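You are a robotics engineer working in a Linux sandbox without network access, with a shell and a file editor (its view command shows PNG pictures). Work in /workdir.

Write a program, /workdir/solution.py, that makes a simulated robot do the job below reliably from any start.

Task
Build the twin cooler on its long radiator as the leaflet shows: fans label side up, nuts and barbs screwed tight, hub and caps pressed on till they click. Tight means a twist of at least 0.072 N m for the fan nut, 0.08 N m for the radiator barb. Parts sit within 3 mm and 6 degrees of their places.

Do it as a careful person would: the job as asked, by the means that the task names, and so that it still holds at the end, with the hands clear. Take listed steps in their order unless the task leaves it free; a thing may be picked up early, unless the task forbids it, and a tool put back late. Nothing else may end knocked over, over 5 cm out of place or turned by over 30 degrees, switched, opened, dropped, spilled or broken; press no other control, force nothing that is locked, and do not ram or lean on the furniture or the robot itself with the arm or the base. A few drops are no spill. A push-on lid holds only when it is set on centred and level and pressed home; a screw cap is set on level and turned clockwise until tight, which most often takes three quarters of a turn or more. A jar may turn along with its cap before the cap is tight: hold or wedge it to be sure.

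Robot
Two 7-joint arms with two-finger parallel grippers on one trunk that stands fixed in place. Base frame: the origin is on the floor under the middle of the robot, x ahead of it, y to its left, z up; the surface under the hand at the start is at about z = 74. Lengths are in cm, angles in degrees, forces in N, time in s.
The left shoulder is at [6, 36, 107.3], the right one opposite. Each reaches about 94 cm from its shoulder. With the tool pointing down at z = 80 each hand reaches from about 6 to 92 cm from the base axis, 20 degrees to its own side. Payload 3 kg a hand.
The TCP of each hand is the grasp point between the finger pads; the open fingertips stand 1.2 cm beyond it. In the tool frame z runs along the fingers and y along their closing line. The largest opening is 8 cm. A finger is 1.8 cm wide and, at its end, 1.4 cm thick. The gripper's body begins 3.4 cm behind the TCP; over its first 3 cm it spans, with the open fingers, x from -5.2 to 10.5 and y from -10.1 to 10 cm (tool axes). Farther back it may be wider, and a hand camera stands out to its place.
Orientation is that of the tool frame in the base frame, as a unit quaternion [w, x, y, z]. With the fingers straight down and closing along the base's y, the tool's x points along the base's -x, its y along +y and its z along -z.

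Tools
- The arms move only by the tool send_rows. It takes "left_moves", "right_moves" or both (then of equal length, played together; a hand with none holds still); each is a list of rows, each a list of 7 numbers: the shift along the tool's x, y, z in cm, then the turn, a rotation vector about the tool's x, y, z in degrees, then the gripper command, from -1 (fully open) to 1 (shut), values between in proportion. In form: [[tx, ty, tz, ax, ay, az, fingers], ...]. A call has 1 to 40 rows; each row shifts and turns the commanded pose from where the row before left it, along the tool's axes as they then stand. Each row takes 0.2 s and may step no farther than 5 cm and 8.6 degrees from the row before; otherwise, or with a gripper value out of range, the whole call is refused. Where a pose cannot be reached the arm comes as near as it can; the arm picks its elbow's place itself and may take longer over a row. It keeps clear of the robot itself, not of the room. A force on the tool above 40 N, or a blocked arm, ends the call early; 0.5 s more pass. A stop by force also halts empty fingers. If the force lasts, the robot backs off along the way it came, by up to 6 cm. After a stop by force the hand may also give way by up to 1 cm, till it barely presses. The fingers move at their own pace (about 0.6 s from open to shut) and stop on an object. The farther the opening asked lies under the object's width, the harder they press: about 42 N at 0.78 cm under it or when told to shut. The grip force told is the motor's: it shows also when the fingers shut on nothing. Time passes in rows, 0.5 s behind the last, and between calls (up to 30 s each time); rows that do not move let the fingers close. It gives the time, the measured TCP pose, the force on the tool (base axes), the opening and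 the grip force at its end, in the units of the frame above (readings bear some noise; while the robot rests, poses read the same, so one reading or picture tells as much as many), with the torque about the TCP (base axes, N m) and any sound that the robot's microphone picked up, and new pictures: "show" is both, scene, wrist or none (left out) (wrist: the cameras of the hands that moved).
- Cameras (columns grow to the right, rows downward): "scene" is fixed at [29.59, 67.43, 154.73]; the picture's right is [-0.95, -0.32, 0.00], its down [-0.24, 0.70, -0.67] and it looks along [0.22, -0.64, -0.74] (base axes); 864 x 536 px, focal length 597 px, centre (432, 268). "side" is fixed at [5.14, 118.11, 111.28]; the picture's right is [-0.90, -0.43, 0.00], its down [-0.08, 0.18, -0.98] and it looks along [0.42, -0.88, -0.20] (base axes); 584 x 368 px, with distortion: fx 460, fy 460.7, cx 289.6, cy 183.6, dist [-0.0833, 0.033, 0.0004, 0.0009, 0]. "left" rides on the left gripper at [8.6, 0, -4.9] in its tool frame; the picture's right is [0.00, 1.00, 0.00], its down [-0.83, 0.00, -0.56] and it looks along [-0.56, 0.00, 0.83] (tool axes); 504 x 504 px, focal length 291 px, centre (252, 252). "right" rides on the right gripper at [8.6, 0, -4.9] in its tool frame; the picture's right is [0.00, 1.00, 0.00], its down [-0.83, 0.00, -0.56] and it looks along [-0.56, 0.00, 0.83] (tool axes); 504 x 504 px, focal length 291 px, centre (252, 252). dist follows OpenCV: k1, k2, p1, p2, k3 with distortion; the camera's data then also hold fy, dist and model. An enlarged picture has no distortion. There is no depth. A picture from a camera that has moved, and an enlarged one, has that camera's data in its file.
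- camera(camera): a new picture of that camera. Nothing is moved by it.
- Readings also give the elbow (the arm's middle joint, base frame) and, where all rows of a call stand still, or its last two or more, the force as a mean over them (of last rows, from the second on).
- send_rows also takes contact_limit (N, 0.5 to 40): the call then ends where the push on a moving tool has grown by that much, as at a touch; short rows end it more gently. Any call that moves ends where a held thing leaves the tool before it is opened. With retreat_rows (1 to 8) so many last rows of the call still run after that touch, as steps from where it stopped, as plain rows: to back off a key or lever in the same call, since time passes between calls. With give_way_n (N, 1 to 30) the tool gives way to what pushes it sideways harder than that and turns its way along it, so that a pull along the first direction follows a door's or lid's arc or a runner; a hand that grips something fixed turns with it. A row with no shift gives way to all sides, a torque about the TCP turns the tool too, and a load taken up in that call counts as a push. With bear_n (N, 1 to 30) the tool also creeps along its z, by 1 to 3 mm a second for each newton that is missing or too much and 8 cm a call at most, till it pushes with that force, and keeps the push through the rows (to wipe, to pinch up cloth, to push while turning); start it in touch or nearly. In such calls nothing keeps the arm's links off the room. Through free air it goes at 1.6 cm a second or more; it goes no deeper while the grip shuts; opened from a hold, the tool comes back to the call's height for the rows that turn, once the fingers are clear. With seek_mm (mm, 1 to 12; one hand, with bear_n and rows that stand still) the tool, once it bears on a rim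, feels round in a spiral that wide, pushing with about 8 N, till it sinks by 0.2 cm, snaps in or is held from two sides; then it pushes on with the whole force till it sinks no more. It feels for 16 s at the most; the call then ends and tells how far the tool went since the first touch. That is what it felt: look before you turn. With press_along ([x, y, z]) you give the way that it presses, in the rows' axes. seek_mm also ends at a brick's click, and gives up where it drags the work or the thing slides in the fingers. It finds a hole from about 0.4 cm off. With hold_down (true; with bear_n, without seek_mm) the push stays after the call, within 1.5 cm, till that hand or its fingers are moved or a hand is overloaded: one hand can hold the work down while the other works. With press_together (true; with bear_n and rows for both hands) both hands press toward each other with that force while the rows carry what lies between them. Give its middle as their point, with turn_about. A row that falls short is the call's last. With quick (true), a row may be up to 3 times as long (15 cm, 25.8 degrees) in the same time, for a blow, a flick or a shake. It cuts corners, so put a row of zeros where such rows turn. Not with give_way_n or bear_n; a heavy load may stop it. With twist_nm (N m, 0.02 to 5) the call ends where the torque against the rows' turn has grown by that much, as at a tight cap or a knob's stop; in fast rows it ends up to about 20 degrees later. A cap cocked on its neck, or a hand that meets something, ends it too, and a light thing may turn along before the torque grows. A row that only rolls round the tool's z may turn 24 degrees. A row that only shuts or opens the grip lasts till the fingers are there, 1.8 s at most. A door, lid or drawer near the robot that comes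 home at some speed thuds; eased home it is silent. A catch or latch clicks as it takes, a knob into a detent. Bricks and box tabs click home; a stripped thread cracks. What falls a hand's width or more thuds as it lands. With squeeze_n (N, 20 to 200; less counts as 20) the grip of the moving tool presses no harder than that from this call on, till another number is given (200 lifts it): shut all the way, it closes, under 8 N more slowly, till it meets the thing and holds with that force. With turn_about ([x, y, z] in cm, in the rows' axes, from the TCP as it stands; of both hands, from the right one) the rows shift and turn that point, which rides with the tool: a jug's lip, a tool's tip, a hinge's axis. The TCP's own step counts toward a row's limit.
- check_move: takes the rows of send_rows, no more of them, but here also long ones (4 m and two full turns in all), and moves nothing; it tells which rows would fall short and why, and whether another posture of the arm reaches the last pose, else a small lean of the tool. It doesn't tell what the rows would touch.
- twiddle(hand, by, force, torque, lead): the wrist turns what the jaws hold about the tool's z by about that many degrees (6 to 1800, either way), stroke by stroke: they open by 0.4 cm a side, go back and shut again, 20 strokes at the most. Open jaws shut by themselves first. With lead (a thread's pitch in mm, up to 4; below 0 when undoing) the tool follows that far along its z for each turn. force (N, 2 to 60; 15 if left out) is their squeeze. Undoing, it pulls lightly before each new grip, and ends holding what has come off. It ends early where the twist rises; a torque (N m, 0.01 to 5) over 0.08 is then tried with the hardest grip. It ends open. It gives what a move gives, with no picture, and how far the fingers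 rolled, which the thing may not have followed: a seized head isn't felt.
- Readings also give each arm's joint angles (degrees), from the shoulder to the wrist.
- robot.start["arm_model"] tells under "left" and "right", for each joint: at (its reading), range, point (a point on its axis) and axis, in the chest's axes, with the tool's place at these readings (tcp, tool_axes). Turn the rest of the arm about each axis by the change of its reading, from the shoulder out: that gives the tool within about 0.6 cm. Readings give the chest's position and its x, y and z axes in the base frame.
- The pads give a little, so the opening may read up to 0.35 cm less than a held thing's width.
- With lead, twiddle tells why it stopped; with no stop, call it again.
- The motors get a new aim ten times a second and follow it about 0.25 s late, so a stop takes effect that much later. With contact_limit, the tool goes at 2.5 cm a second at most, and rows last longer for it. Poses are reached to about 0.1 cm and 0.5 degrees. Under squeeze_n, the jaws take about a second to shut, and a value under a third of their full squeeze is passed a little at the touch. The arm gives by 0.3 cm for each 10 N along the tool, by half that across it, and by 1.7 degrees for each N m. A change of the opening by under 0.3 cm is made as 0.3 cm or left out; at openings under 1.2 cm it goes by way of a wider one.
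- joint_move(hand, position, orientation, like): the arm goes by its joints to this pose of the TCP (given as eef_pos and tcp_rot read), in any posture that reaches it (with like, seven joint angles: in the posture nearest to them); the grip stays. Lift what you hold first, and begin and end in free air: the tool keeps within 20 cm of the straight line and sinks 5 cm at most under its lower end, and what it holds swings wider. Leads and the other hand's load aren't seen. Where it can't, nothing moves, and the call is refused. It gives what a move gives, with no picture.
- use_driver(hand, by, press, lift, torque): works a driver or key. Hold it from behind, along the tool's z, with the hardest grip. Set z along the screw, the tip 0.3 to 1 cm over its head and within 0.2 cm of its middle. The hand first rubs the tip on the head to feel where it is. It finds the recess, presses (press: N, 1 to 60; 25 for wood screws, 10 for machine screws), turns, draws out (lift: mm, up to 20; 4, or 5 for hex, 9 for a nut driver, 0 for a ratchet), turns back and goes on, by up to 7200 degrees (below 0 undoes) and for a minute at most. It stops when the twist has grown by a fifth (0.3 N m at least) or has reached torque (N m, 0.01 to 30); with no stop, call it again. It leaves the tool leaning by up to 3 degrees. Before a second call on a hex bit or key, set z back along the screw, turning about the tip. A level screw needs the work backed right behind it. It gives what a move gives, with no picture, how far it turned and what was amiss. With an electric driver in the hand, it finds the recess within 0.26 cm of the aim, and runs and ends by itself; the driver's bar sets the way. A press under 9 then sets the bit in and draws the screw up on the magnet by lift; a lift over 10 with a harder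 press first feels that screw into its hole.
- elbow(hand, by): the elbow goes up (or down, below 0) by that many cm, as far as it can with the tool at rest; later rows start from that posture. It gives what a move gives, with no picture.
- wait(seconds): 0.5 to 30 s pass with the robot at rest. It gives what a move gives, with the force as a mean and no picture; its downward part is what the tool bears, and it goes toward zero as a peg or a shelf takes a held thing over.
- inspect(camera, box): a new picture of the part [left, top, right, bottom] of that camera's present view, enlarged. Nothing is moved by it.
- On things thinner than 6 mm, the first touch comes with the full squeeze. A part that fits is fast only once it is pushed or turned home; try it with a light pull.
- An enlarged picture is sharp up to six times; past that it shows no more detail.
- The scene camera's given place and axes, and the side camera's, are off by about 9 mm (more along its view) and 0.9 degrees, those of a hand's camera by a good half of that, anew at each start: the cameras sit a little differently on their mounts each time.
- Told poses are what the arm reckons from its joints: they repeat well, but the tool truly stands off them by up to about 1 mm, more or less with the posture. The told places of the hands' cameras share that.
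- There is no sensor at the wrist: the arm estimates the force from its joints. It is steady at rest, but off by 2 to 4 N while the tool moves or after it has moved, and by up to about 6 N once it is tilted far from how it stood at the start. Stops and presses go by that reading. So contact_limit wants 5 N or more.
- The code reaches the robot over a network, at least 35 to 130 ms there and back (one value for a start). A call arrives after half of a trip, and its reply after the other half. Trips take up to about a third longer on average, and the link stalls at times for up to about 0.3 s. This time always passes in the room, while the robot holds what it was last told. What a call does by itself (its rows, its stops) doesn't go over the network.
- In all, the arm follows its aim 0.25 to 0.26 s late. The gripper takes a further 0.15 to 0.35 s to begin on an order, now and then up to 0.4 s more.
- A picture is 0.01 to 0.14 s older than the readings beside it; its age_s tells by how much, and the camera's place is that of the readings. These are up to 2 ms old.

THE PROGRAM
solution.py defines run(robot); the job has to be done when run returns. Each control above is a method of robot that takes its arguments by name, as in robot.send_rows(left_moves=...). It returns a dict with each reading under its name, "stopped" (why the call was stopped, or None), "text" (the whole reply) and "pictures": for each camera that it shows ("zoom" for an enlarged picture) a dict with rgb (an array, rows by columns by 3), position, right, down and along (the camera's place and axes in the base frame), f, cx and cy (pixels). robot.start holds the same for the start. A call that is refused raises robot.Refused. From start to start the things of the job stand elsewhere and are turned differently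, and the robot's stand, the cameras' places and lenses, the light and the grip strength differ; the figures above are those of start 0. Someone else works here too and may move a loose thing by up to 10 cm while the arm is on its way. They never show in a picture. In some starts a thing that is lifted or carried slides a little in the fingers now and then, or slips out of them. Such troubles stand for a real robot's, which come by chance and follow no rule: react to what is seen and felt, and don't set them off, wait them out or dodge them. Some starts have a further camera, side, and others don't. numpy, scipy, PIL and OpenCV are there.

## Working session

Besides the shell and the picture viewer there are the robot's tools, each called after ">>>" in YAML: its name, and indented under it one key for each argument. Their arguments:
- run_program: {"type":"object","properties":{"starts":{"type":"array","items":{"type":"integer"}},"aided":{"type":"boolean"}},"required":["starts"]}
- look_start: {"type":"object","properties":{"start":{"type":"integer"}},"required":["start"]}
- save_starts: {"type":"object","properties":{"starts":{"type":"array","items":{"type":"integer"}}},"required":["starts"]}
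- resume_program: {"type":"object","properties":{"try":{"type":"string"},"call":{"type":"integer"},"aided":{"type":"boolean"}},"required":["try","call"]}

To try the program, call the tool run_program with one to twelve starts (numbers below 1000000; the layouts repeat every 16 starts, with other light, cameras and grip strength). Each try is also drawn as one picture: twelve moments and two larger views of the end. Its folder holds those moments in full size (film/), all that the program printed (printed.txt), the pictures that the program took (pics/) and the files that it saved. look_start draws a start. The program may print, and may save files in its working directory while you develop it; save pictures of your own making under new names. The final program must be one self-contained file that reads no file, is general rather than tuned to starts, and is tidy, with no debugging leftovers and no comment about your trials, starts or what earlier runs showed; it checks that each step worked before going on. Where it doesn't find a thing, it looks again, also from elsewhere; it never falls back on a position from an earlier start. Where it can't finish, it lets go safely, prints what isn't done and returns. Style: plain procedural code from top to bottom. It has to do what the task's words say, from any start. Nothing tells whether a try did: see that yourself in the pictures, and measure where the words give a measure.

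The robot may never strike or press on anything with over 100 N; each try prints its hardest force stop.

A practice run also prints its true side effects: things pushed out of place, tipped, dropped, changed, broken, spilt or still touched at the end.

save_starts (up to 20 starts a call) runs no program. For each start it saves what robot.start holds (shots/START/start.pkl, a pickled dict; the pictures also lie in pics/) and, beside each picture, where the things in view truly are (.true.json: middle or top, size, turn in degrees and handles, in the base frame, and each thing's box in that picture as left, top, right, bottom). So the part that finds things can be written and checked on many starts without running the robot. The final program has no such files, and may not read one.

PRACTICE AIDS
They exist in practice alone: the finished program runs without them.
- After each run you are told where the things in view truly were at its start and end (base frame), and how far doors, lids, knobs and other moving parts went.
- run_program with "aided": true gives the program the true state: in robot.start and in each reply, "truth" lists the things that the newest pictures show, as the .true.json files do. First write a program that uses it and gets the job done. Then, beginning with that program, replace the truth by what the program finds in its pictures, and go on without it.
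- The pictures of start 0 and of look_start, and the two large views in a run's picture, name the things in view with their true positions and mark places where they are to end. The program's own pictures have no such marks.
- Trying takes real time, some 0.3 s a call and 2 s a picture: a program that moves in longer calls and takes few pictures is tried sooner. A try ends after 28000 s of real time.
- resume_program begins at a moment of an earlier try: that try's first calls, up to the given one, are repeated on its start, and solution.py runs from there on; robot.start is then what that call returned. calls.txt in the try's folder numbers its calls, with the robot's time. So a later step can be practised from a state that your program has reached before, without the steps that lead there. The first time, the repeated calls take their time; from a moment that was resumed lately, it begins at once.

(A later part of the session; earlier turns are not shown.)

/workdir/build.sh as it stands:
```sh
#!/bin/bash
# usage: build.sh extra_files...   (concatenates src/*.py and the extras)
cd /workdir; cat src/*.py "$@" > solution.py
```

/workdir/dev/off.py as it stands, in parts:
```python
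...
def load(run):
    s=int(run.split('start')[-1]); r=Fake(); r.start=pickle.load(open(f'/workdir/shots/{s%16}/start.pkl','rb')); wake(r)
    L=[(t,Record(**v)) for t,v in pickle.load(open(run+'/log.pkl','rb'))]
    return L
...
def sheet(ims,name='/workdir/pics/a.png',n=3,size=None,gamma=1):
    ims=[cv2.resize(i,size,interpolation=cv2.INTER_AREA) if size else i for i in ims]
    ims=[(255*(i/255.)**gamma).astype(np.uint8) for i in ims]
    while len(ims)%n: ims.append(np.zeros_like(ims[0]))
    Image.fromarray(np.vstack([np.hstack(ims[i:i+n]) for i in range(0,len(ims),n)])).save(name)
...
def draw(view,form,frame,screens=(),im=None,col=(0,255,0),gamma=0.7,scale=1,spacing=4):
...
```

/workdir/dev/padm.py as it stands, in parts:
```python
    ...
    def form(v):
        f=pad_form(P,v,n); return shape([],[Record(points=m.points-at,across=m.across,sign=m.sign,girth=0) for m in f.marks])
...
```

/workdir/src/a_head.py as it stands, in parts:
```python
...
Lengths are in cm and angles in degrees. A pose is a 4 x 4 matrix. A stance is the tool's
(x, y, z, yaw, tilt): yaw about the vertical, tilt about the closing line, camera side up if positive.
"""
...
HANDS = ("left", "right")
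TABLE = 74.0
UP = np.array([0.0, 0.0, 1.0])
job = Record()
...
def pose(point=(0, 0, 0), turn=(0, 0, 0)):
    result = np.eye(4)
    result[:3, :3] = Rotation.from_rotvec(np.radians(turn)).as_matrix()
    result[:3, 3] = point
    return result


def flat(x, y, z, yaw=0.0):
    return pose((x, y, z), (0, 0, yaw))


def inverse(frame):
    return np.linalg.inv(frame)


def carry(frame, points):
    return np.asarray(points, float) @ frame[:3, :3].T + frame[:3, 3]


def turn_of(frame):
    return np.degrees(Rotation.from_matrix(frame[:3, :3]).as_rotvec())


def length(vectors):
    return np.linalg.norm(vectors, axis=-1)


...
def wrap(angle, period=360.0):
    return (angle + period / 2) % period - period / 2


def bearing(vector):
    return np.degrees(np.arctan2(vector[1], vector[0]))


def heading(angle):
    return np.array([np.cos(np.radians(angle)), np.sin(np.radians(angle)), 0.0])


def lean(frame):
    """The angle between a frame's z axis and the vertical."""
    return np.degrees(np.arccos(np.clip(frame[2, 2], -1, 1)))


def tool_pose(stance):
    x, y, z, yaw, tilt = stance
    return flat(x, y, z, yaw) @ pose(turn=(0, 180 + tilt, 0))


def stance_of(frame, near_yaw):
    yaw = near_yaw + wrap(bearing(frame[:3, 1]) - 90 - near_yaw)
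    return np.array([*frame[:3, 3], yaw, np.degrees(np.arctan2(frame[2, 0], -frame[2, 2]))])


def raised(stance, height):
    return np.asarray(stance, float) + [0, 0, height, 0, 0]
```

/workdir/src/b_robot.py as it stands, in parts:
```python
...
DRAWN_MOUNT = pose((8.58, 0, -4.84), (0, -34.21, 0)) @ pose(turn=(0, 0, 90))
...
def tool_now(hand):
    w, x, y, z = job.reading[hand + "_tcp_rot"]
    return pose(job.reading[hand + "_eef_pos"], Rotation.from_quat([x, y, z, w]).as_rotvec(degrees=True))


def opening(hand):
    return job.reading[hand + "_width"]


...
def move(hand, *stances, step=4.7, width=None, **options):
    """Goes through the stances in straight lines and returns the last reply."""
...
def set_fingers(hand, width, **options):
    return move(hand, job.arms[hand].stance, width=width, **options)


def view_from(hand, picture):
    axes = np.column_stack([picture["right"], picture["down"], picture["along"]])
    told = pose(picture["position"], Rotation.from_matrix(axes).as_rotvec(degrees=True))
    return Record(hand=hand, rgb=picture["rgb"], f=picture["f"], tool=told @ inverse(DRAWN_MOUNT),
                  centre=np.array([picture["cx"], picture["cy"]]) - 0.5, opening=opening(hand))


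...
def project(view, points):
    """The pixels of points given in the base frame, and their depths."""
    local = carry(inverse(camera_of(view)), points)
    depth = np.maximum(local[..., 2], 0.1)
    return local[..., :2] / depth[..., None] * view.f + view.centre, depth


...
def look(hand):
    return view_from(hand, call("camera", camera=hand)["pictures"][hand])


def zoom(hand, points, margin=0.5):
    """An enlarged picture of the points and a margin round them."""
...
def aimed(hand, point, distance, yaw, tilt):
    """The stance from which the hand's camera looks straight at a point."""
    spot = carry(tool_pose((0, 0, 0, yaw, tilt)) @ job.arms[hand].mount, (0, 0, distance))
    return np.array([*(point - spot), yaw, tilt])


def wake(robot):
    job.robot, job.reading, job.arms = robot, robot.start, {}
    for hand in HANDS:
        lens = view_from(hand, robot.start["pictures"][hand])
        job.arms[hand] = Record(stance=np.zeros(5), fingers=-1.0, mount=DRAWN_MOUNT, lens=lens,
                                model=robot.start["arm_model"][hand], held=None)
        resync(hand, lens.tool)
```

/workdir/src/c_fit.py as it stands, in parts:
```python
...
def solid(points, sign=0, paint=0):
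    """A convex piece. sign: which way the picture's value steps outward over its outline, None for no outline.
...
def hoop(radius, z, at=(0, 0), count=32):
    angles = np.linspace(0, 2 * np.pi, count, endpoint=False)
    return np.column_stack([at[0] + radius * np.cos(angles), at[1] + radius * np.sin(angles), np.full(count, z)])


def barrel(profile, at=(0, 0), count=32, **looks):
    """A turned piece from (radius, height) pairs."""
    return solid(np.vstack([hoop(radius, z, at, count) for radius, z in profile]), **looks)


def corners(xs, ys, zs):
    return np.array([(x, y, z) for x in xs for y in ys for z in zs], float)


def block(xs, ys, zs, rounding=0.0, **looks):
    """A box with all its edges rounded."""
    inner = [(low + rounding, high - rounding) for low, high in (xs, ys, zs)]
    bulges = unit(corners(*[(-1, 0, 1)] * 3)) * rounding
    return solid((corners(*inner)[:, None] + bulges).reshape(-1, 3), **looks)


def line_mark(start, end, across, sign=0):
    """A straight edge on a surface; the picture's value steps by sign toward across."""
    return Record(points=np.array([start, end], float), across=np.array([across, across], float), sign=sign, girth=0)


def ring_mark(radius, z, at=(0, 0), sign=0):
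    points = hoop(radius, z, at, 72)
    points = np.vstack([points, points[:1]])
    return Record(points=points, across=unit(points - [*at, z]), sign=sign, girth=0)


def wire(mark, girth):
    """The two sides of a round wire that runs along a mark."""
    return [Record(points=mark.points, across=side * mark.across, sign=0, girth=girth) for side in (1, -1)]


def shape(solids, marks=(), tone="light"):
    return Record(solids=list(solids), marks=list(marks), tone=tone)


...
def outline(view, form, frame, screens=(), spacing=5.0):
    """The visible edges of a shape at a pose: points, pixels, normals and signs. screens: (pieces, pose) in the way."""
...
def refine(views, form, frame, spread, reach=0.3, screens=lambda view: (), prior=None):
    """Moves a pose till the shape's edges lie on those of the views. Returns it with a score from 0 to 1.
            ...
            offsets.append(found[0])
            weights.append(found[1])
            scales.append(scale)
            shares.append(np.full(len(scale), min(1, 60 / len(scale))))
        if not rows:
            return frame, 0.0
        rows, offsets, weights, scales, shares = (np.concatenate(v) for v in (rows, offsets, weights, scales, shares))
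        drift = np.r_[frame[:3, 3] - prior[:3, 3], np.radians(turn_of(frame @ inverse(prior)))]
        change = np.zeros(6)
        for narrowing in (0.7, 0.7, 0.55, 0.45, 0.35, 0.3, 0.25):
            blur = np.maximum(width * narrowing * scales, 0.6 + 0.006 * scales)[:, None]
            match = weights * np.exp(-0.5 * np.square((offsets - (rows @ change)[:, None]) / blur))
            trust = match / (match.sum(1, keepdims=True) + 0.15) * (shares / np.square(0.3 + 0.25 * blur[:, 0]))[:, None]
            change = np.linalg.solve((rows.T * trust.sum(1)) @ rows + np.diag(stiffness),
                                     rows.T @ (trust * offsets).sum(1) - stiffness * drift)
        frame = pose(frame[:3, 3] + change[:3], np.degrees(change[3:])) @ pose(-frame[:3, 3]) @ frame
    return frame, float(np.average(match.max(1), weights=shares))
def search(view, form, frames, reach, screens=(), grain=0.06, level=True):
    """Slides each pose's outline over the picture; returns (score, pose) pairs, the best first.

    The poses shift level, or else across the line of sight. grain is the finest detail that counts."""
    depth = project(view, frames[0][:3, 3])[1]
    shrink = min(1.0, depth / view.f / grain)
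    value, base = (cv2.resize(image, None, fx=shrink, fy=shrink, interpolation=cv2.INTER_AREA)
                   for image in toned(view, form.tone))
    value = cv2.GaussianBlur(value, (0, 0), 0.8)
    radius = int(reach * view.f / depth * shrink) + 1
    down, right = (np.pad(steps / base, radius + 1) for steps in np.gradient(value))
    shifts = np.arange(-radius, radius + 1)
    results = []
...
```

View /workdir/pics/a.png

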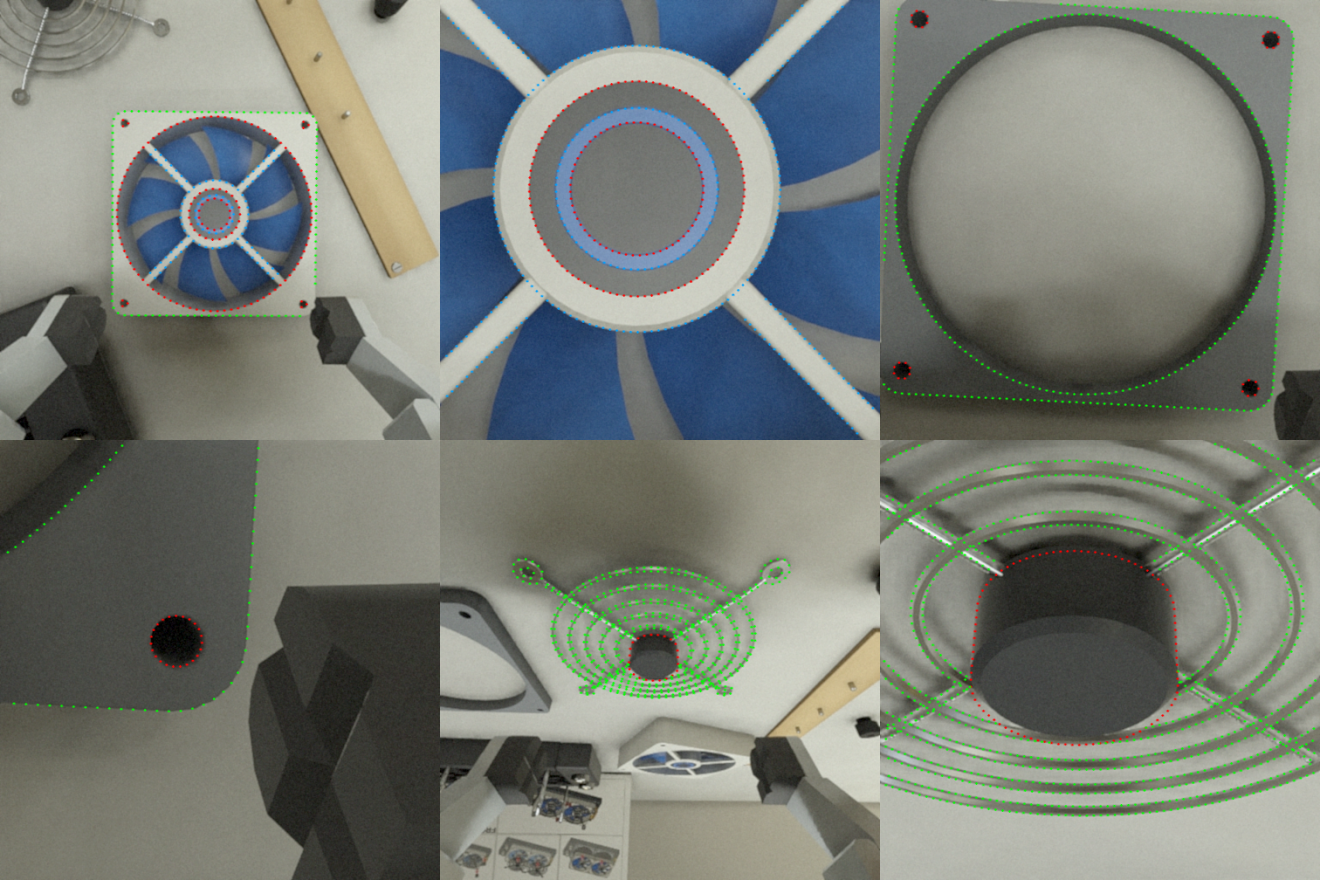

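```bash
cd /workdir; python3 - <<'E'
s=open('src/a_head.py').read()
s=s.replace('''(x, y, z, yaw, tilt): yaw about the vertical, tilt about the closing line, camera side up if positive.''','''(x, y, z, yaw, tilt, roll): yaw about the vertical, tilt about the closing line (camera side up if positive).''')
s=s.replace('''    x, y, z, yaw, tilt = stance
    return flat(x, y, z, yaw) @ pose(turn=(0, 180 + tilt, 0))
''','''    x, y, z, yaw, tilt, roll = stance
    return flat(x, y, z, yaw) @ pose(turn=(roll, 0, 0)) @ pose(turn=(0, 180 + tilt, 0))
''')
s=s.replace('''np.degrees(np.arctan2(frame[2, 0], -frame[2, 2]))])''','''*np.degrees([np.arctan2(frame[2, 0], -frame[2, 2]), np.arcsin(frame[2, 1])])])''')
s=s.replace("[0, 0, height, 0, 0]","[0, 0, height, 0, 0, 0]")
open('src/a_head.py','w').write(s)
s=open('src/b_robot.py').read()
s=s.replace("tool_pose((0, 0, 0, yaw, tilt))","tool_pose((0, 0, 0, yaw, tilt, 0))").replace("np.array([*(point - spot), yaw, tilt])","np.array([*(point - spot), yaw, tilt, 0])").replace("np.zeros(5)","np.zeros(6)")
s=s.replace('''    return job.reading[hand + "_width"]''','''    return min(job.reading[hand + "_width"], 8.0)''')
open('src/b_robot.py','w').write(s)
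E
cat > src/d_parts.py <<'E'
# ---------------------------------------------------------------- the parts, each with its origin under its middle

HOLES = [(x, y) for x in (-5.25, 5.25) for y in (-5.25, 5.25)]
OUTER_STUDS = [(x, y) for x in (-11.25, 11.25) for y in (-5.25, 5.25)]
INNER_STUDS = [(x, y) for x in (-0.75, 0.75) for y in (-5.25, 5.25)]
PORTS = [(14.4, y) for y in (-2.6, 2.6)]
PINS = [(-13.5, y) for y in (-2.7, 2.7)]
STUD_TOP, PORT_TOP, PIN_TOP = 7.33, 3.67, 3.8
DIAGONALS = (45, 135, 225, 315)


def radiator_shape(tubes):
    solids = [block(xs, (-6, 6), (0.04, 3), 0.39, sign=1) for xs in ((12.2, 15.8), (-14.6, -12.2))]
    solids += [block((-12.2, 12.2), ys, (0, 2.98), 0.05, sign=1) for ys in ((4.7, 6), (-6, -4.7))]
    solids += [block((-12.2, 12.2), (-5, 5), (0.3, 2.6), sign=None)]
    for paint, at in enumerate(OUTER_STUDS + INNER_STUDS, 1):
        solids += [barrel([(0.175, 3), (0.175, 6.5)], at, 16, paint=paint),
                   barrel([(0.2, 6.5), (0.2, 7.23), (0.1, STUD_TOP)], at, 16, paint=paint)]
    solids += [barrel([(1.03, 3), (1.03, PORT_TOP)], at, paint=9) for at in PORTS]
    solids += [barrel([(0.175, 3), (0.175, 3.65), (0.09, PIN_TOP)], at, 16, paint=10) for at in PINS]
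    sides = [(0.09 + 0.94 * tube + 0.104 * side, side) for tube in range(-4, 5) for side in (-1, 1) if tubes]
    return shape(solids, [line_mark((-11.8, y, 2.81), (11.8, y, 2.81), (0, side, 0), -1) for y, side in sides])


def plate(height):
    return solid(np.vstack([hoop(0.73, z, np.sign(at) * 5.215) for at in HOLES for z in (0, height)]))


def spoke(angle, inner, outer, z, aside=0.0, sign=0):
    across = heading(angle + 90) * (1 if aside >= 0 else -1)
    return line_mark(*[heading(angle) * radius + across * abs(aside) + UP * z for radius in (inner, outer)], across, sign)


def shroud_shape():
    return shape([plate(1.0)], [ring_mark(0.25, 1.0, at, 1) for at in HOLES] + [ring_mark(5.7, 1.0)])


def fan_shape():
    rings = ((5.685, 2.5, 1), (1.995, 2.45, -1), (1.487, 2.545, 1), (1.117, 2.545, -1), (0.92, 2.545, 1))
    return shape([plate(2.5)], [ring_mark(0.21, 2.5, at, 1) for at in HOLES]
                 + [ring_mark(radius, z, sign=sign) for radius, z, sign in rings]
                 + [spoke(angle, 2.3, 5.3, 2.49, aside, -1) for angle in DIAGONALS for aside in (-0.2, 0.2)])


def guard_shape():
    marks = [side for radius in (2.2, 3.055, 3.91, 4.765, 5.615) for side in wire(ring_mark(radius, 0.4), 0.082)]
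    marks += [side for angle in DIAGONALS for side in wire(spoke(angle, 1.5, 6.7, 0.21), 0.07)]
    return shape([barrel([(1.39, 0.2), (1.39, 1.35), (1.25, 1.5)], sign=1)]
                 + [barrel([(0.57, 0), (0.57, 0.15)], at, paint=1) for at in HOLES],
                 marks + [ring_mark(0.26, 0.15, at) for at in HOLES])


def barb_shape():
    return shape([barrel([(0.65, 0), (0.65, 0.45)], paint=1),
                  barrel([(0.95, 0.45), (1.0, 0.5), (1.0, 1.48), (0.95, 1.53)], paint=2),
                  barrel([(0.6, 1.53), (0.6, 1.95)], paint=3),
                  barrel([(0.675, 1.95), (0.6, 2.35)], paint=3),
                  barrel([(0.675, 2.35), (0.56, 2.85)], paint=3)], [ring_mark(0.45, 2.85, sign=1)])


def hub_shape():
    return shape([block((-0.79, 0.79), (-2.19, 2.19), (0, 1.98), 0.1, sign=-1)]
                 + [barrel([(0.59, 0), (0.59, 0.38)], (0, y), sign=-1) for y in (-2.7, 2.7)], tone="yellow")


def nut_shape():
    return shape([barrel([(0.59, 0), (0.59, 0.5)], sign=1),
                  barrel([(0.85, 0.5), (0.9, 0.55), (0.9, 1.55), (0.85, 1.6)], sign=1)], [ring_mark(0.27, 1.6, sign=1)])


def cap_shape():
    return shape([barrel([(0.555, 0), (0.595, 0.04), (0.595, 1.3), (0.39, 1.5)], sign=-1)], tone="red")


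def part_kind(name, form, count, height, radius, period):
    """radius: half its width, as it lies on its side. period: the turn after which it looks the same, 0 if round."""
    return Record(name=name, form=form, count=count, height=height, radius=radius, period=period)


RADIATOR = part_kind("radiator", radiator_shape(tubes=False), 1, 3.0, 6.0, 360)
TUBED_RADIATOR = radiator_shape(tubes=True)
BARB = part_kind("barb", barb_shape(), 2, 2.85, 1.0, 0)
HUB = part_kind("hub", hub_shape(), 1, 2.0, 0.8, 180)
SHROUD = part_kind("shroud", shroud_shape(), 2, 1.0, 6.0, 90)
FAN = part_kind("fan", fan_shape(), 2, 2.5, 6.0, 90)
GUARD = part_kind("guard", guard_shape(), 2, 1.5, 6.0, 90)
NUT = part_kind("nut", nut_shape(), 4, 1.6, 0.9, 0)
CAP = part_kind("cap", cap_shape(), 4, 1.5, 0.6, 0)

PAD_EDGES = (((0.682, 0.1, 1.169), (0.692, 0.88, 1.18), (0, 0, 1)),
             ((0.867, 0.94, 0.85), (0.875, 0.936, -0.42), (0, 1, 0)),
             ((0.75, 0.798, -0.526), (-0.8, 0.796, -0.528), (0, 1, 0)),
             ((-0.896, 0.1, -0.468), (-0.908, 0.72, -0.479), (-1, 0, 0)))


def pads_shape(view):
    """The dark pads' edges in the tool's axes, from the camera's drawn place."""
    marks = []
    for mirror in np.array([(1, 1, 1), (1, -1, 1)]):
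        for *ends, across in PAD_EDGES:
            ends = (np.array(ends) + [0, view.opening / 2, 0]) * mirror - DRAWN_MOUNT[:3, 3]
            marks.append(line_mark(*ends, across * mirror, 1))
    return shape([], marks)


def finger_pieces(width):
    """The pads and fingers in the tool frame."""
    pieces = []
    for side in (-1, 1):
        def section(half, inner, outer, z):
            return corners((-half, half), (side * (width / 2 + inner), side * (width / 2 + outer)), (z,))
        pieces.append(solid(np.vstack([section(0.93, -0.03, 1.45, -0.53), section(0.93, -0.03, 1.45, 1.0),
                                       section(0.75, -0.03, 1.45, 1.22)]), sign=None))
        pieces.append(solid(np.vstack([section(0.95, 0.75, 1.6, -0.5), section(1.1, 1.6, 2.7, -2.3)]), sign=None))
        pieces.append(solid(np.vstack([section(1.1, 1.4, 2.7, -2.3), section(1.15, -0.1, 2.7, -4.0)]), sign=None))
    return pieces


E
cat > /tmp/t.py <<'E'
exec(open('dev/off.py').read())
P4=pickle.load(open('/tmp/P4.pkl','rb'))
def mount6(h):
    m=job.arms[h].mount; return np.r_[m[:3,3]-DRAWN_MOUNT[:3,3],turn_of(m@inverse(DRAWN_MOUNT))]
def cal(h,V):
    job.arms[h].mount=DRAWN_MOUNT
    W=[Record(**{**vars(v),'tool':np.eye(4)}) for v in V]; at=DRAWN_MOUNT[:3,3]
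    best=[]
    for sc,fr in search(W[0],pads_shape(W[0]),[pose(at*(1-k)+at) for k in np.arange(0.88,1.13,0.02)],2.0,grain=0.05,level=False)[:4]:
        F,s=refine(W[:1],pads_shape,fr,[.5,.5,.5,.4,.4,.4],0.2,prior=pose(at))
        F,s=refine(W,pads_shape,F,[.5,.5,.5,.4,.4,.4],0.15,prior=pose(at)); best.append((s,sc,F))
    s,sc,F=max(best,key=lambda b:b[0])
    job.arms[h].mount=inverse(F@pose(-at))@DRAWN_MOUNT
    return np.array([b[0] for b in best])
for s in (0,1,2,3,7,9,11,12,13):
    L=load(f'runs/007_start{s}')
    for h in HANDS:
        V=[v for tag,v in L if tag.startswith('finger') and v.hand==h]; t0=time.time()
        sc=cal(h,V); print(s,h,sc,mount6(h),round(time.time()-t0,2))
job.arms['right'].mount=job.arms['right'].mount
sheet([draw(v,shape([Record(**{**vars(p),'sign':0}) for p in finger_pieces(v.opening)]),v.tool) for v in (V[0],V[3])],n=2)
E
python3 /tmp/t.py
```

```text
Traceback (most recent call last):
  File "/tmp/t.py", line 19, in <module>
    sc=cal(h,V); print(s,h,sc,mount6(h),round(time.time()-t0,2))
  File "/tmp/t.py", line 12, in cal
    s,sc,F=max(best,key=lambda b:b[0])
           ~~~^^^^^^^^^^^^^^^^^^^^^^^^
ValueError: max() iterable argument is empty
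```

View /workdir/pics/a.png

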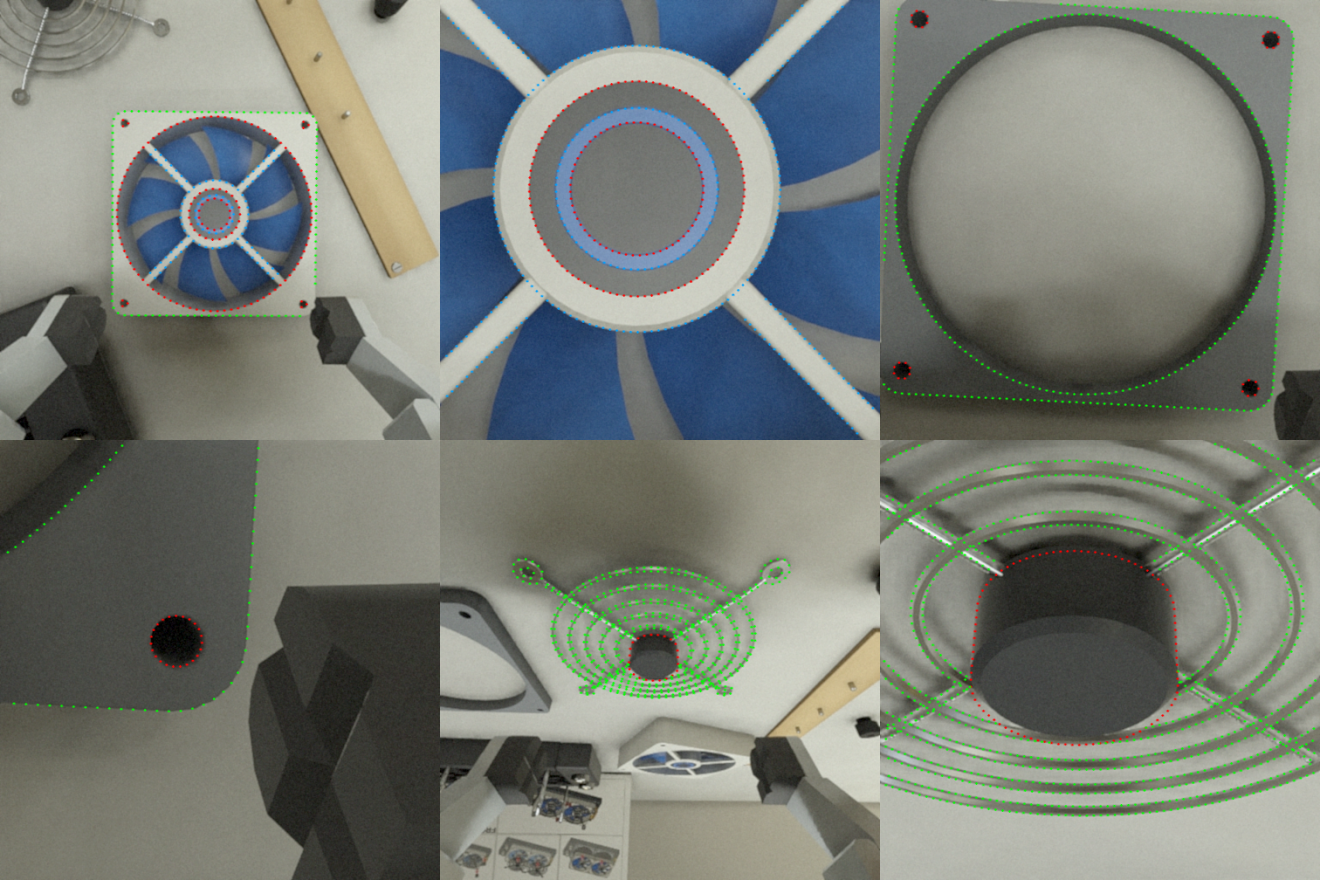

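```bash
cd /workdir; python3 - <<'E'
s=open('src/c_fit.py').read()
s=s.replace('''    return Record(solids=list(solids), marks=list(marks), tone=tone)''','''    points = np.vstack([item.points for item in [*solids, *marks]])
    return Record(solids=solids, marks=marks, tone=tone, points=points, middle=(points.min(0) + points.max(0)) / 2)''')
s=s.replace("depth = project(view, frames[0][:3, 3])[1]","depth = project(view, carry(frames[0], form.middle))[1]")
open('src/c_fit.py','w').write(s)
E
python3 /tmp/t.py
```

```text
0 left [0.87 0.87 0.44 0.51] [-0.35  0.37 -0.   -0.15 -0.53 -0.48] 0.3
0 right [0.79 0.79 0.79 0.29] [-0.04 -0.14  0.37 -0.31  0.28 -0.32] 0.29
1 left [0.9  0.9  0.41 0.47] [ 0.6   0.17 -0.31 -0.12  0.36 -0.64] 0.28
1 right [0.88 0.88 0.4  0.71] [-0.31 -0.06  0.09  0.33  0.59 -0.14] 0.28
2 left [0.85 0.85 0.45 0.29] [-0.07 -0.38  0.51  0.63 -0.25 -0.24] 0.24
2 right [0.88 0.88 0.88 0.88] [ 0.21 -0.29 -0.47 -0.08 -0.42  0.43] 0.24
3 left [0.89 0.39 0.39 0.39] [ 0.76 -0.01 -0.95  0.11  0.31  0.25] 0.28
3 right [0.82 0.82 0.27 0.82] [-0.36 -0.2  -0.14  0.29 -0.32  0.15] 0.29
7 left [0.89 0.89 0.47 0.89] [-0.08 -0.08  0.48 -0.54  0.43  0.27] 0.25
7 right [0.88 0.88 0.45 0.47] [-0.16 -0.09  0.19 -0.42  0.39  0.24] 0.26
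9 left [0.87 0.87 0.39 0.39] [ 0.66  0.7  -0.06 -0.05  0.13 -0.32] 0.29
9 right [0.9  0.9  0.44 0.43] [ 1.04  0.26 -0.52 -0.06 -0.03 -0.13] 0.3
11 left [0.86 0.86 0.86 0.49] [-0.16 -0.21 -0.26 -0.22 -0.41 -0.5 ] 0.26
11 right [0.91 0.91 0.45 0.45] [-0.36  0.25 -0.09 -0.11 -0.17  0.27] 0.25
12 left [0.89 0.89 0.89 0.89] [-0.13  0.05 -0.42  0.29 -0.25  0.42] 0.25
12 right [0.86 0.86 0.45 0.86] [ 0.5  -0.34 -0.3  -0.13 -0.46  0.07] 0.24
13 left [0.87 0.87 0.47 0.47] [-0.13 -0.    0.27 -0.02  0.21  0.1 ] 0.25
13 right [0.91 0.91 0.28 0.74] [ 1.06  0.17 -0.52 -0.15  0.38  0.23] 0.24
```

```bash
cd /workdir; cat > dev/x_common.py <<'E'
import pickle, time, os
np.set_printoptions(precision=3, suppress=True, linewidth=170)
NCALL=[0]; LOG=[]
_call=call
def call(control,**a):
    NCALL[0]+=1
    r=_call(control,**a)
    return r
def say(*a): print(f'[{NCALL[0]}]',*a,flush=True)
def save(name):
    st={k:v for k,v in vars(job).items() if k!='robot'}
    pickle.dump((NCALL[0],st),open(f'/workdir/dev/state_{name}.pkl','wb')); say('saved',name)
def restore(robot,name):
    NCALL[0],st=pickle.load(open(f'/workdir/dev/state_{name}.pkl','rb')); vars(job).update(st); job.robot=robot
def pic(name,view,items=()):
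    im=(255*(view.rgb/255.)**0.7).astype(np.uint8)
    for form,frame,scr in items:
        e=outline(view,form,frame,scr,spacing=7)
        for p in e.pixels: cv2.circle(im,tuple(np.round(p*16).astype(int).tolist()),12,(0,255,0),-1,cv2.LINE_AA,4)
    cv2.putText(im,name,(3,14),0,0.5,(255,0,255),1)
    cv2.imwrite(f'v{NCALL[0]:04d}_{name}.jpg',im[...,::-1])
def calibrate(hand):
    arm=job.arms[hand]; views=[]
    for width in (8,1.6):
        set_fingers(hand,width)
        if not views: views.append(look(hand))
        for ys in (((-5,-4),(4,5)) if width==8 else ((-1.6,1.6),)):
            views.append(zoom(hand,carry(tool_now(hand),corners((-.9,.9),ys,(-.6,1.2))),1.0))
    for v in views: v.tool=np.eye(4)
    at=DRAWN_MOUNT[:3,3]; best=[]
    for sc,fr in search(views[0],pads_shape(views[0]),[pose(at*(2-k)) for k in np.arange(0.88,1.13,0.02)],2.0,grain=0.05,level=False)[:4]:
        F,s=refine(views[:1],pads_shape,fr,[.5,.5,.5,.4,.4,.4],0.2,prior=pose(at))
        best.append(refine(views,pads_shape,F,[.5,.5,.5,.4,.4,.4],0.15,prior=pose(at)))
    F,s=max(best,key=lambda b:b[1]); arm.mount=inverse(F@pose(-at))@DRAWN_MOUNT; say('cal',hand,s)
def fing(v): return [(finger_pieces(v.opening),v.tool)]
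def scr_all(v):
    h=job.arms[v.hand].held
    return fing(v)+([(h.kind.form.solids,v.tool@h.grip)] if h else [])+[(k.form.solids,job.rad@f) for k,f in job.built]
def six(F): return np.r_[F[:3,3],turn_of(F)]
def lying(kind,x,y,yaw): return flat(x,y,TABLE+kind.radius,yaw)@pose(turn=(0,90,0))@pose((0,0,-kind.height/2))
def spot(hand,kind,xy,yaw=0,yaws=None,lie=False,d=None):
    c=np.array([xy[0],xy[1],TABLE+kind.height/2]); big=kind.radius>3
    move(hand,aimed(hand,c,d or (21 if big else 16),yaw,30),width=8)
    r=7 if big else 3.5 if kind is HUB else 2
    v=zoom(hand,c+corners((-r,r),(-r,r),(0,)))
    fr=[lying(kind,*xy,a) for a in range(0,360,10)] if lie else [flat(*xy,TABLE,a) for a in (np.arange(0,kind.period,3) if kind.period else [0])]
    res=search(v,kind.form,fr,1.5,fing(v),grain=0.05)
    F,s=max((refine([v],kind.form,f,[.3,.3,.04,.2,.2,4],0.15,fing) for _,f in res[:3]),key=lambda b:b[1])
    pic(kind.name,v,[(kind.form,F,fing(v))]); say('spot',kind.name,round(res[0][0],2),round(s,2),six(F)); return F
def grab(hand,kind,F,st,width,**o):
    a=job.arms[hand]
    move(hand,raised(st,8),raised(st,2.5),width=width); r=move(hand,st,contact_limit=8)
    if r['stopped']: say('grab stop',r['stopped'],tool_now(hand)[:3,3]-st[:3])
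    r=set_fingers(hand,0,**o); v=look(hand)
    a.held=Record(kind=kind,grip=inverse(v.tool)@F); say('grab',kind.name,opening(hand),r[hand+'_gripper_force'],r[hand+'_ft_force'],v.tool[:3,3]-st[:3])
def in_hand(hand,spread=(.1,.1,.1,2,2,2),reach=0.2):
    h=job.arms[hand].held; k=h.kind; T=tool_now(hand)@h.grip
    if k.radius>3:
        V=[look(hand)]
        for a in HOLES:
            p=carry(T,(*a,k.form.points[:,2].max() if k is not GUARD else .15)); px=project(V[0],p)[0]
            if (px>0).all() and (px<504).all(): V.append(zoom(hand,[p],1.5))
    else: V=[zoom(hand,carry(T,k.form.points),0.4)]
    F,s=refine(V,k.form,V[0].tool@h.grip,spread,reach,fing)
    g=inverse(V[0].tool)@F; say('in hand',round(s,2),'change',six(inverse(h.grip)@g),'lean',lean(F)); h.grip=g
    for v in V[:3]: pic('held',v,[(k.form,F,fing(v))])
    return V
def see_rad(hand,pts,extra=(),spread=(.1,.1,.05,.05,.05,.3),reach=0.15):
    V=[look(hand)]+[zoom(hand,[carry(job.rad,p)],2.0) for p in pts]+list(extra)
    F,s=refine(V,TUBED_RADIATOR,job.rad,spread,reach,scr_all)
    say('rad',round(s,2),'change',six(inverse(job.rad)@F)); job.rad=F
    for v in V[:2]: pic('rad',v,[(TUBED_RADIATOR,F,scr_all(v))])
    return V
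def find_rad(hand,t):
    job.rad=flat(*t['centre'][:2],TABLE,t['yaw'])@flat(-0.6,0,0); V=[]
    for yaw,tilt in ((0,25),(-40 if hand=='left' else 40,10)):
        st=aimed(hand,carry(job.rad,(0,0,3)),26,yaw,tilt); move(hand,st,width=8); V.append(look(hand))
        V+=[zoom(hand,carry(job.rad,corners(xs,(-6,6),(3,)))) for xs in((-15,0),(0,16))]
    F,s=refine(V,RADIATOR.form,job.rad,[.5,.5,.1,.1,.1,2],0.4,fing); job.rad,s=refine(V,TUBED_RADIATOR,F,[.5,.5,.1,.1,.1,2],0.12,fing); say('rad',s,six(job.rad))
def seat_stance(hand,goal):
    a=job.arms[hand]; return stance_of(goal@inverse(a.held.grip),a.stance[3])
def servo(hand,st,n=4,tol=0.025):
    cmd=np.array(st)
    for i in range(n):
        move(hand,cmd); e=stance_of(look(hand).tool,st[3])-st; say('servo',e)
        if length(e[:2])<tol and abs(e[3])<0.2: break
        cmd=cmd-e
    return job.arms[hand].stance-st
def report(r,hand): say(r['stopped'],'tcp',tool_now(hand)[:3,3],'F',np.array(r[hand+'_ft_force']),'w',opening(hand),[l for l in r['text'].split('\n') if 'sound' in l.lower() or 'click' in l.lower()])
def letgo(hand,width,up=6):
    set_fingers(hand,width); job.arms[hand].held=None; move(hand,raised(job.arms[hand].stance,up))
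def things(robot):
    return robot.start['truth']
E
cat > dev/x1.py <<'E'
def put_plate(hand,kind,F,bay,z0,width):
    a=job.arms[hand]; move(hand,raised(a.stance,10)); in_hand(hand)
    cur=tool_now(hand)@a.held.grip
    ks=[job.rad@flat(bay,0,z0,k) for k in (0,90,180,270)]; G=min(ks,key=lambda g:abs(wrap(seat_stance(hand,g)[3]-a.want)))
    loc=inverse(job.rad)@G; up=STUD_TOP-z0+0.4
    move(hand,raised(seat_stance(hand,G),up+1.5)); move(hand,raised(seat_stance(hand,G),up))
    in_hand(hand); see_rad(hand,[(bay+x,y,5) for x,y in HOLES])
    G=job.rad@loc; st=seat_stance(hand,G); off=servo(hand,raised(st,up))
    for h in (up-1.0,up-2.5,-0.05):
        if h<-0.06: continue
        r=move(hand,raised(st+off,h),contact_limit=7); report(r,hand); say('above seat',tool_now(hand)[2,3]-st[2])
        if r['stopped']: break
    pic('down',look(hand)); letgo(hand,width); job.built.append((kind,loc)); pic('after',look(hand))
def run(robot):
    wake(robot); job.built=[]; T=things(robot); h='left'; a=job.arms[h]
    move('right',(30,-35,110,0,0,0)); move(h,(45,25,105,0,30,0)); calibrate(h)
    find_rad(h,[t for t in T if t['name']=='long radiator'][0]); save('cal0')
    F=spot(h,SHROUD,(44.3,0.3)); y=wrap(bearing(F[:3,0]),90); F=flat(*F[:3,3],y)
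    st=np.array([*carry(F,(-5.83,0,1.2+0.15)),y-90,0,0]); grab(h,SHROUD,F,st,2.0); a.want=-90
    put_plate(h,SHROUD,F,6,3.0,1.6); save('shroud0')
    move(h,raised(a.stance,8))
    F=spot(h,FAN,(60.9,17.4)); y=wrap(bearing(F[:3,0]),90); F=flat(*F[:3,3],y)
    st=np.array([*carry(F,(0,0,2.5+1.2-1.0)),y,0,0]); grab(h,FAN,F,st,5.0); a.want=0
    put_plate(h,FAN,F,6,4.0,5.0); save('fan0')
    move(h,raised(a.stance,8))
    F=spot(h,GUARD,(42.8,14.4)); y=wrap(bearing(F[:3,0]),90); F=flat(*F[:3,3],y)
    st=np.array([*carry(F,(0,0,1.2+0.62)),y-45,0,0]); grab(h,GUARD,F,st,4.0); a.want=-45
    put_plate(h,GUARD,F,6,6.5,4.0); save('guard0')
E
./build.sh dev/x_common.py dev/x1.py
```

```text
(no output)
```

>>> run_program:
  starts: [0]
  aided: true

```text
start 0: the program ran to its end; ended at 84 s after 124 calls; force stops 0; side effects: none; picture: runs/008_start0/film.png
truly, at the start (base frame, cm): long radiator middle [65.5, -8.8, 77.7], turned 85.0 degrees; fan shroud middle [44.3, 0.3, 74.5], turned -93.0 degrees; radiator fan middle [60.9, 17.4, 75.2], turned -116.0 degrees; finger guard middle [42.8, 14.4, 74.7], turned -90.0 degrees; fan shroud middle [44.7, -13.7, 74.5], turned -91.0 degrees; radiator fan middle [60.3, -33.3, 75.2], turned -90.0 degrees; finger guard middle [45.0, -31.9, 74.7], turned -85.0 degrees; radiator barb middle [76.8, -45.9, 75.0], turned -64.0 degrees; radiator barb middle [40.3, -49.4, 75.0], turned 165.0 degrees; fan hub middle [76.3, 35.1, 74.8], turned 88.0 degrees; fan nut middle [37.5, 24.7, 74.8], turned -51.0 degrees; fan nut middle [36.0, 34.3, 74.8], turned -175.0 degrees; fan nut middle [53.4, 33.7, 74.8], turned 62.0 degrees; fan nut middle [35.0, 2.3, 74.8], turned 173.0 degrees; stud cap middle [41.5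, -41.0, 74.6], turned 123.0 degrees; stud cap middle [47.0, -50.3, 74.6], turned -30.0 degrees
truly, at the end (base frame, cm): long radiator middle [65.5, -8.8, 77.7], turned 85.0 degrees; fan shroud middle [44.3, 0.3, 74.5], turned -93.0 degrees; radiator fan middle [60.1, 15.4, 75.2], turned -115.0 degrees; finger guard middle [42.8, 14.4, 74.7], turned -90.0 degrees; fan shroud middle [44.7, -13.7, 74.5], turned -91.0 degrees; radiator fan middle [60.3, -33.3, 75.2], turned -90.0 degrees; finger guard middle [45.0, -31.9, 74.7], turned -85.0 degrees; radiator barb middle [76.8, -45.9, 75.0], turned -64.0 degrees; radiator barb middle [40.3, -49.4, 75.0], turned 165.0 degrees; fan hub middle [76.3, 35.1, 74.8], turned 88.0 degrees; fan nut middle [37.5, 24.7, 74.8], turned -51.0 degrees; fan nut middle [36.0, 34.3, 74.8], turned -175.0 degrees; fan nut middle [53.4, 33.7, 74.8], turned 62.0 degrees; fan nut middle [35.0, 2.3, 74.8], turned 173.0 degrees; stud cap middle [41.5, -41.0, 74.6], turned 123.0 degrees; stud cap middle [47.0, -50.3, 74.6], turned -30.0 degrees
44.306  0.409 73.945  0.05   0.012 87.181]
[22] grab shroud 0.0 32.3 [0.3, 0.9, 0.9] [-2.376  3.61   1.29 ]
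[26] in hand 0.15 change [ 0.08  -0.097  0.003  0.181 -0.862  1.282] lean 0.867739501966636
[31] in hand 0.2 change [ 0.447 -0.061 -0.078 -0.04  -3.516  3.28 ] lean 3.229014016274588
[36] rad 0.75 change [-0.026 -0.041 -0.013  0.023 -0.025 -0.046]
[38] servo [-2.298  3.58   0.999  0.141 -0.107 -0.267]
[40] servo [-0.038  0.031 -0.073  0.095 -0.019 -0.429]
[42] servo [ 0.022 -0.035  0.122 -0.364  0.184  0.135]
[44] servo [0.008 0.047 0.005 0.158 0.166 0.131]
[45] None tcp [58.15  1.72 83.93] F [-0.1  0.   1.5] w 0.0 []
[45] above seat 3.7069706439408776
[46] None tcp [58.12  1.68 82.46] F [-0.1  1.   1. ] w 0.0 []
[46] above seat 2.2369706439408645
[47] None tcp [58.11  1.71 80.15] F [0.4 1.  0. ] w 0.0 []
[47] above seat -0.07302935605912353
[51] saved shroud0
[54] spot fan 0.72 0.74 [60.935 17.571 73.924  0.036 -0.086 63.675]
[58] grab fan 0.0 29.5 [1.4, 0.6, 3.7] [-2.378  3.617  1.085]
[63] in hand 0.05 change [-0.143  0.066  0.052 -0.15   0.214  0.627] lean 0.35613747008472113
[69] in hand 0.14 change [-0.061  0.018  0.015  0.319  0.477  0.699] lean 0.9101466590841367
[74] rad 0.72 change [-0.043  0.007  0.001 -0.145 -0.     0.08 ]
[76] servo [-2.314  3.619  1.016  0.112  0.366  0.003]
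[78] servo [-0.019 -0.028 -0.094  0.021  0.035 -0.123]
[80] servo [-0.028  0.043  0.036  0.072 -0.095 -0.19 ]
[82] servo [-0.004  0.002  0.02   0.074  0.141  0.256]
[83] None tcp [62.75 -0.96 84.29] F [-0.1 -0.4  0.8] w 0.0 []
[83] above seat 2.7597218534594674
[84] None tcp [62.7  -0.94 82.7 ] F [-0.1 -0.1  1.1] w 0.0 []
[84] above seat 1.169721853459464
[85] None tcp [62.73 -0.96 81.45] F [0.8 0.2 0.6] w 0.0 []
[85] above seat -0.080278146540536
[89] saved fan0
[92] spot guard 0.52 0.49 [42.846 14.524 73.938 -0.137  0.079  0.258]
[96] grab guard 0.0 32.4 [-0.2, 1.0, 0.9] [-2.37   3.597  1.122]
[102] in hand 0.17 change [ 0.008 -0.02  -0.027 -0.175 -0.336 -0.174] lean 0.44446307304179467
[109] in hand 0.24 change [ 0.094 -0.045 -0.015  0.009  0.403 -0.13 ] lean 0.7314076821842455
[114] rad 0.57 change [ 0.059  0.033  0.056  0.378  0.04  -0.03 ]
[116] servo [-2.375  3.608  0.997  0.035  0.392 -0.399]
[118] servo [ 0.02  -0.014  0.052  0.043 -0.116  0.146]
[119] None tcp [63.95  0.5  83.6 ] F [0.8 0.7 0.2] w 0.0 []
[119] above seat 0.1752362772407139
[120] None tcp [63.96  0.5  83.38] F [0.1 0.9 1.1] w 0.0 []
[120] above seat -0.044763722759284974
[124] saved guard0
```

```bash
cd /workdir; head -24 runs/008_start0/calls.txt | cut -c1-260; head -5 runs/008_start0/printed.txt; ls runs/008_start0 | head -30
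```

```text
1 1.4 s send_rows
2 3.2 s send_rows
3 4.0 s send_rows
4 4.1 s camera
5 4.2 s inspect
6 4.3 s inspect
7 5.7 s send_rows
8 5.7 s inspect
9 9.0 s send_rows
10 9.1 s camera
11 9.1 s inspect
12 9.2 s inspect
13 11.2 s send_rows
14 11.2 s camera
15 11.3 s inspect
16 11.4 s inspect
17 13.8 s send_rows
18 13.9 s inspect
19 18.1 s send_rows
20 19.7 s send_rows
21 20.7 s send_rows
22 20.8 s camera
23 22.8 s send_rows
24 22.8 s camera
[8] cal left 0.872191993756023
[16] rad 0.7478655860672847 [65.573 -9.279 73.873 -0.045 -0.166 85.151]
[16] saved cal0
[18] spot shroud 0.65 0.76 [44.306  0.409 73.945  0.05   0.012 87.181]
[22] grab shroud 0.0 32.3 [0.3, 0.9, 0.9] [-2.376  3.61   1.29 ]
calls.txt
film
film.png
pics
printed.txt
solution.py
v0018_shroud.jpg
v0026_held.jpg
v0031_held.jpg
v0036_rad.jpg
v0048_down.jpg
v0051_after.jpg
v0054_fan.jpg
v0063_held.jpg
v0069_held.jpg
v0074_rad.jpg
v0086_down.jpg
v0089_after.jpg
v0092_guard.jpg
v0102_held.jpg
v0109_held.jpg
v0114_rad.jpg
v0121_down.jpg
v0124_after.jpg
```

```bash
cd /workdir; cat > /tmp/t.py <<'E'
exec(open('dev/off.py').read())
for s in (0,1,2):
    L=load(f'runs/007_start{s}')
    for h,y in (('left',20),('right',-40)):
        v=[v for t,v in L if t=='survey' and v.hand==h][0]
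        print(s,h,job.arms[h].stance,job.reading[h+'_eef_pos'],stance_of(v.tool,0)-aimed(h,np.array([45,y,TABLE]),42,0,34.2))
for f in sorted(glob.glob('runs/008_start0/pics/*.json'))[:14]:
    j=json.load(open(f))
    if 'position' in j and 'scene' not in f and 'side' not in f: j['rgb']=None; print(f[-18:],stance_of(view_from('left',j).tool,0))
E
python3 /tmp/t.py
```

```text
0 left [ 48.17   6.18 103.82   0.08  -0.03   0.05] [48.14, 6.18, 103.83] [ 0.02 -0.06  0.01  0.01  0.16  0.01]
0 right [ 43.18 -33.21 103.95   0.04  -0.02   0.07] [43.24, -33.22, 103.94] [ 0.07 -0.   -0.02  0.1  -0.01 -0.01]
1 left [ 48.17   5.46 102.79   0.03  -0.04  -0.05] [48.22, 5.49, 102.78] [-0.01 -0.01  0.02 -0.14 -0.08 -0.1 ]
1 right [ 43.92 -45.7  108.99   0.05   0.02  -0.02] [43.91, -45.74, 108.93] [ 0.05  0.03 -0.04 -0.13 -0.02  0.1 ]
2 left [ 55.24   2.46 103.67  -0.     0.01   0.04] [55.32, 2.48, 103.7] [-0.06  0.14 -0.05  0.09 -0.02 -0.22]
2 right [ 33.86 -34.81 109.01  -0.09  -0.05   0.05] [33.87, -34.84, 109.01] [ 0.07  0.03 -0.05 -0.05  0.02  0.05]
pics/000_left.json [ 48.17   6.18 103.82   0.08  -0.03   0.05]
ics/000_right.json [ 43.18 -33.21 103.95   0.04  -0.02   0.07]
pics/004_left.json [ 45.    25.02 105.05  -0.04  30.21  -0.03]
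pics/005_zoom.json [ 45.    25.02 105.05  -0.04  30.21  -0.03]
pics/006_zoom.json [ 45.    25.02 105.05  -0.04  30.21  -0.03]
pics/009_zoom.json [ 44.99  25.02 105.05  -0.04  30.21  -0.03]
pics/011_left.json [64.22 -6.36 95.79 -0.16 25.42  0.14]
pics/012_zoom.json [64.22 -6.36 95.8  -0.16 25.42  0.14]
pics/013_zoom.json [64.22 -6.36 95.8  -0.16 25.42  0.14]
pics/016_left.json [ 60.05  -3.84  95.52 -40.25  10.08  -0.3 ]
pics/017_zoom.json [ 60.04  -3.83  95.53 -40.21  10.08  -0.31]
pics/018_zoom.json [ 60.04  -3.85  95.53 -40.18  10.09  -0.31]
```

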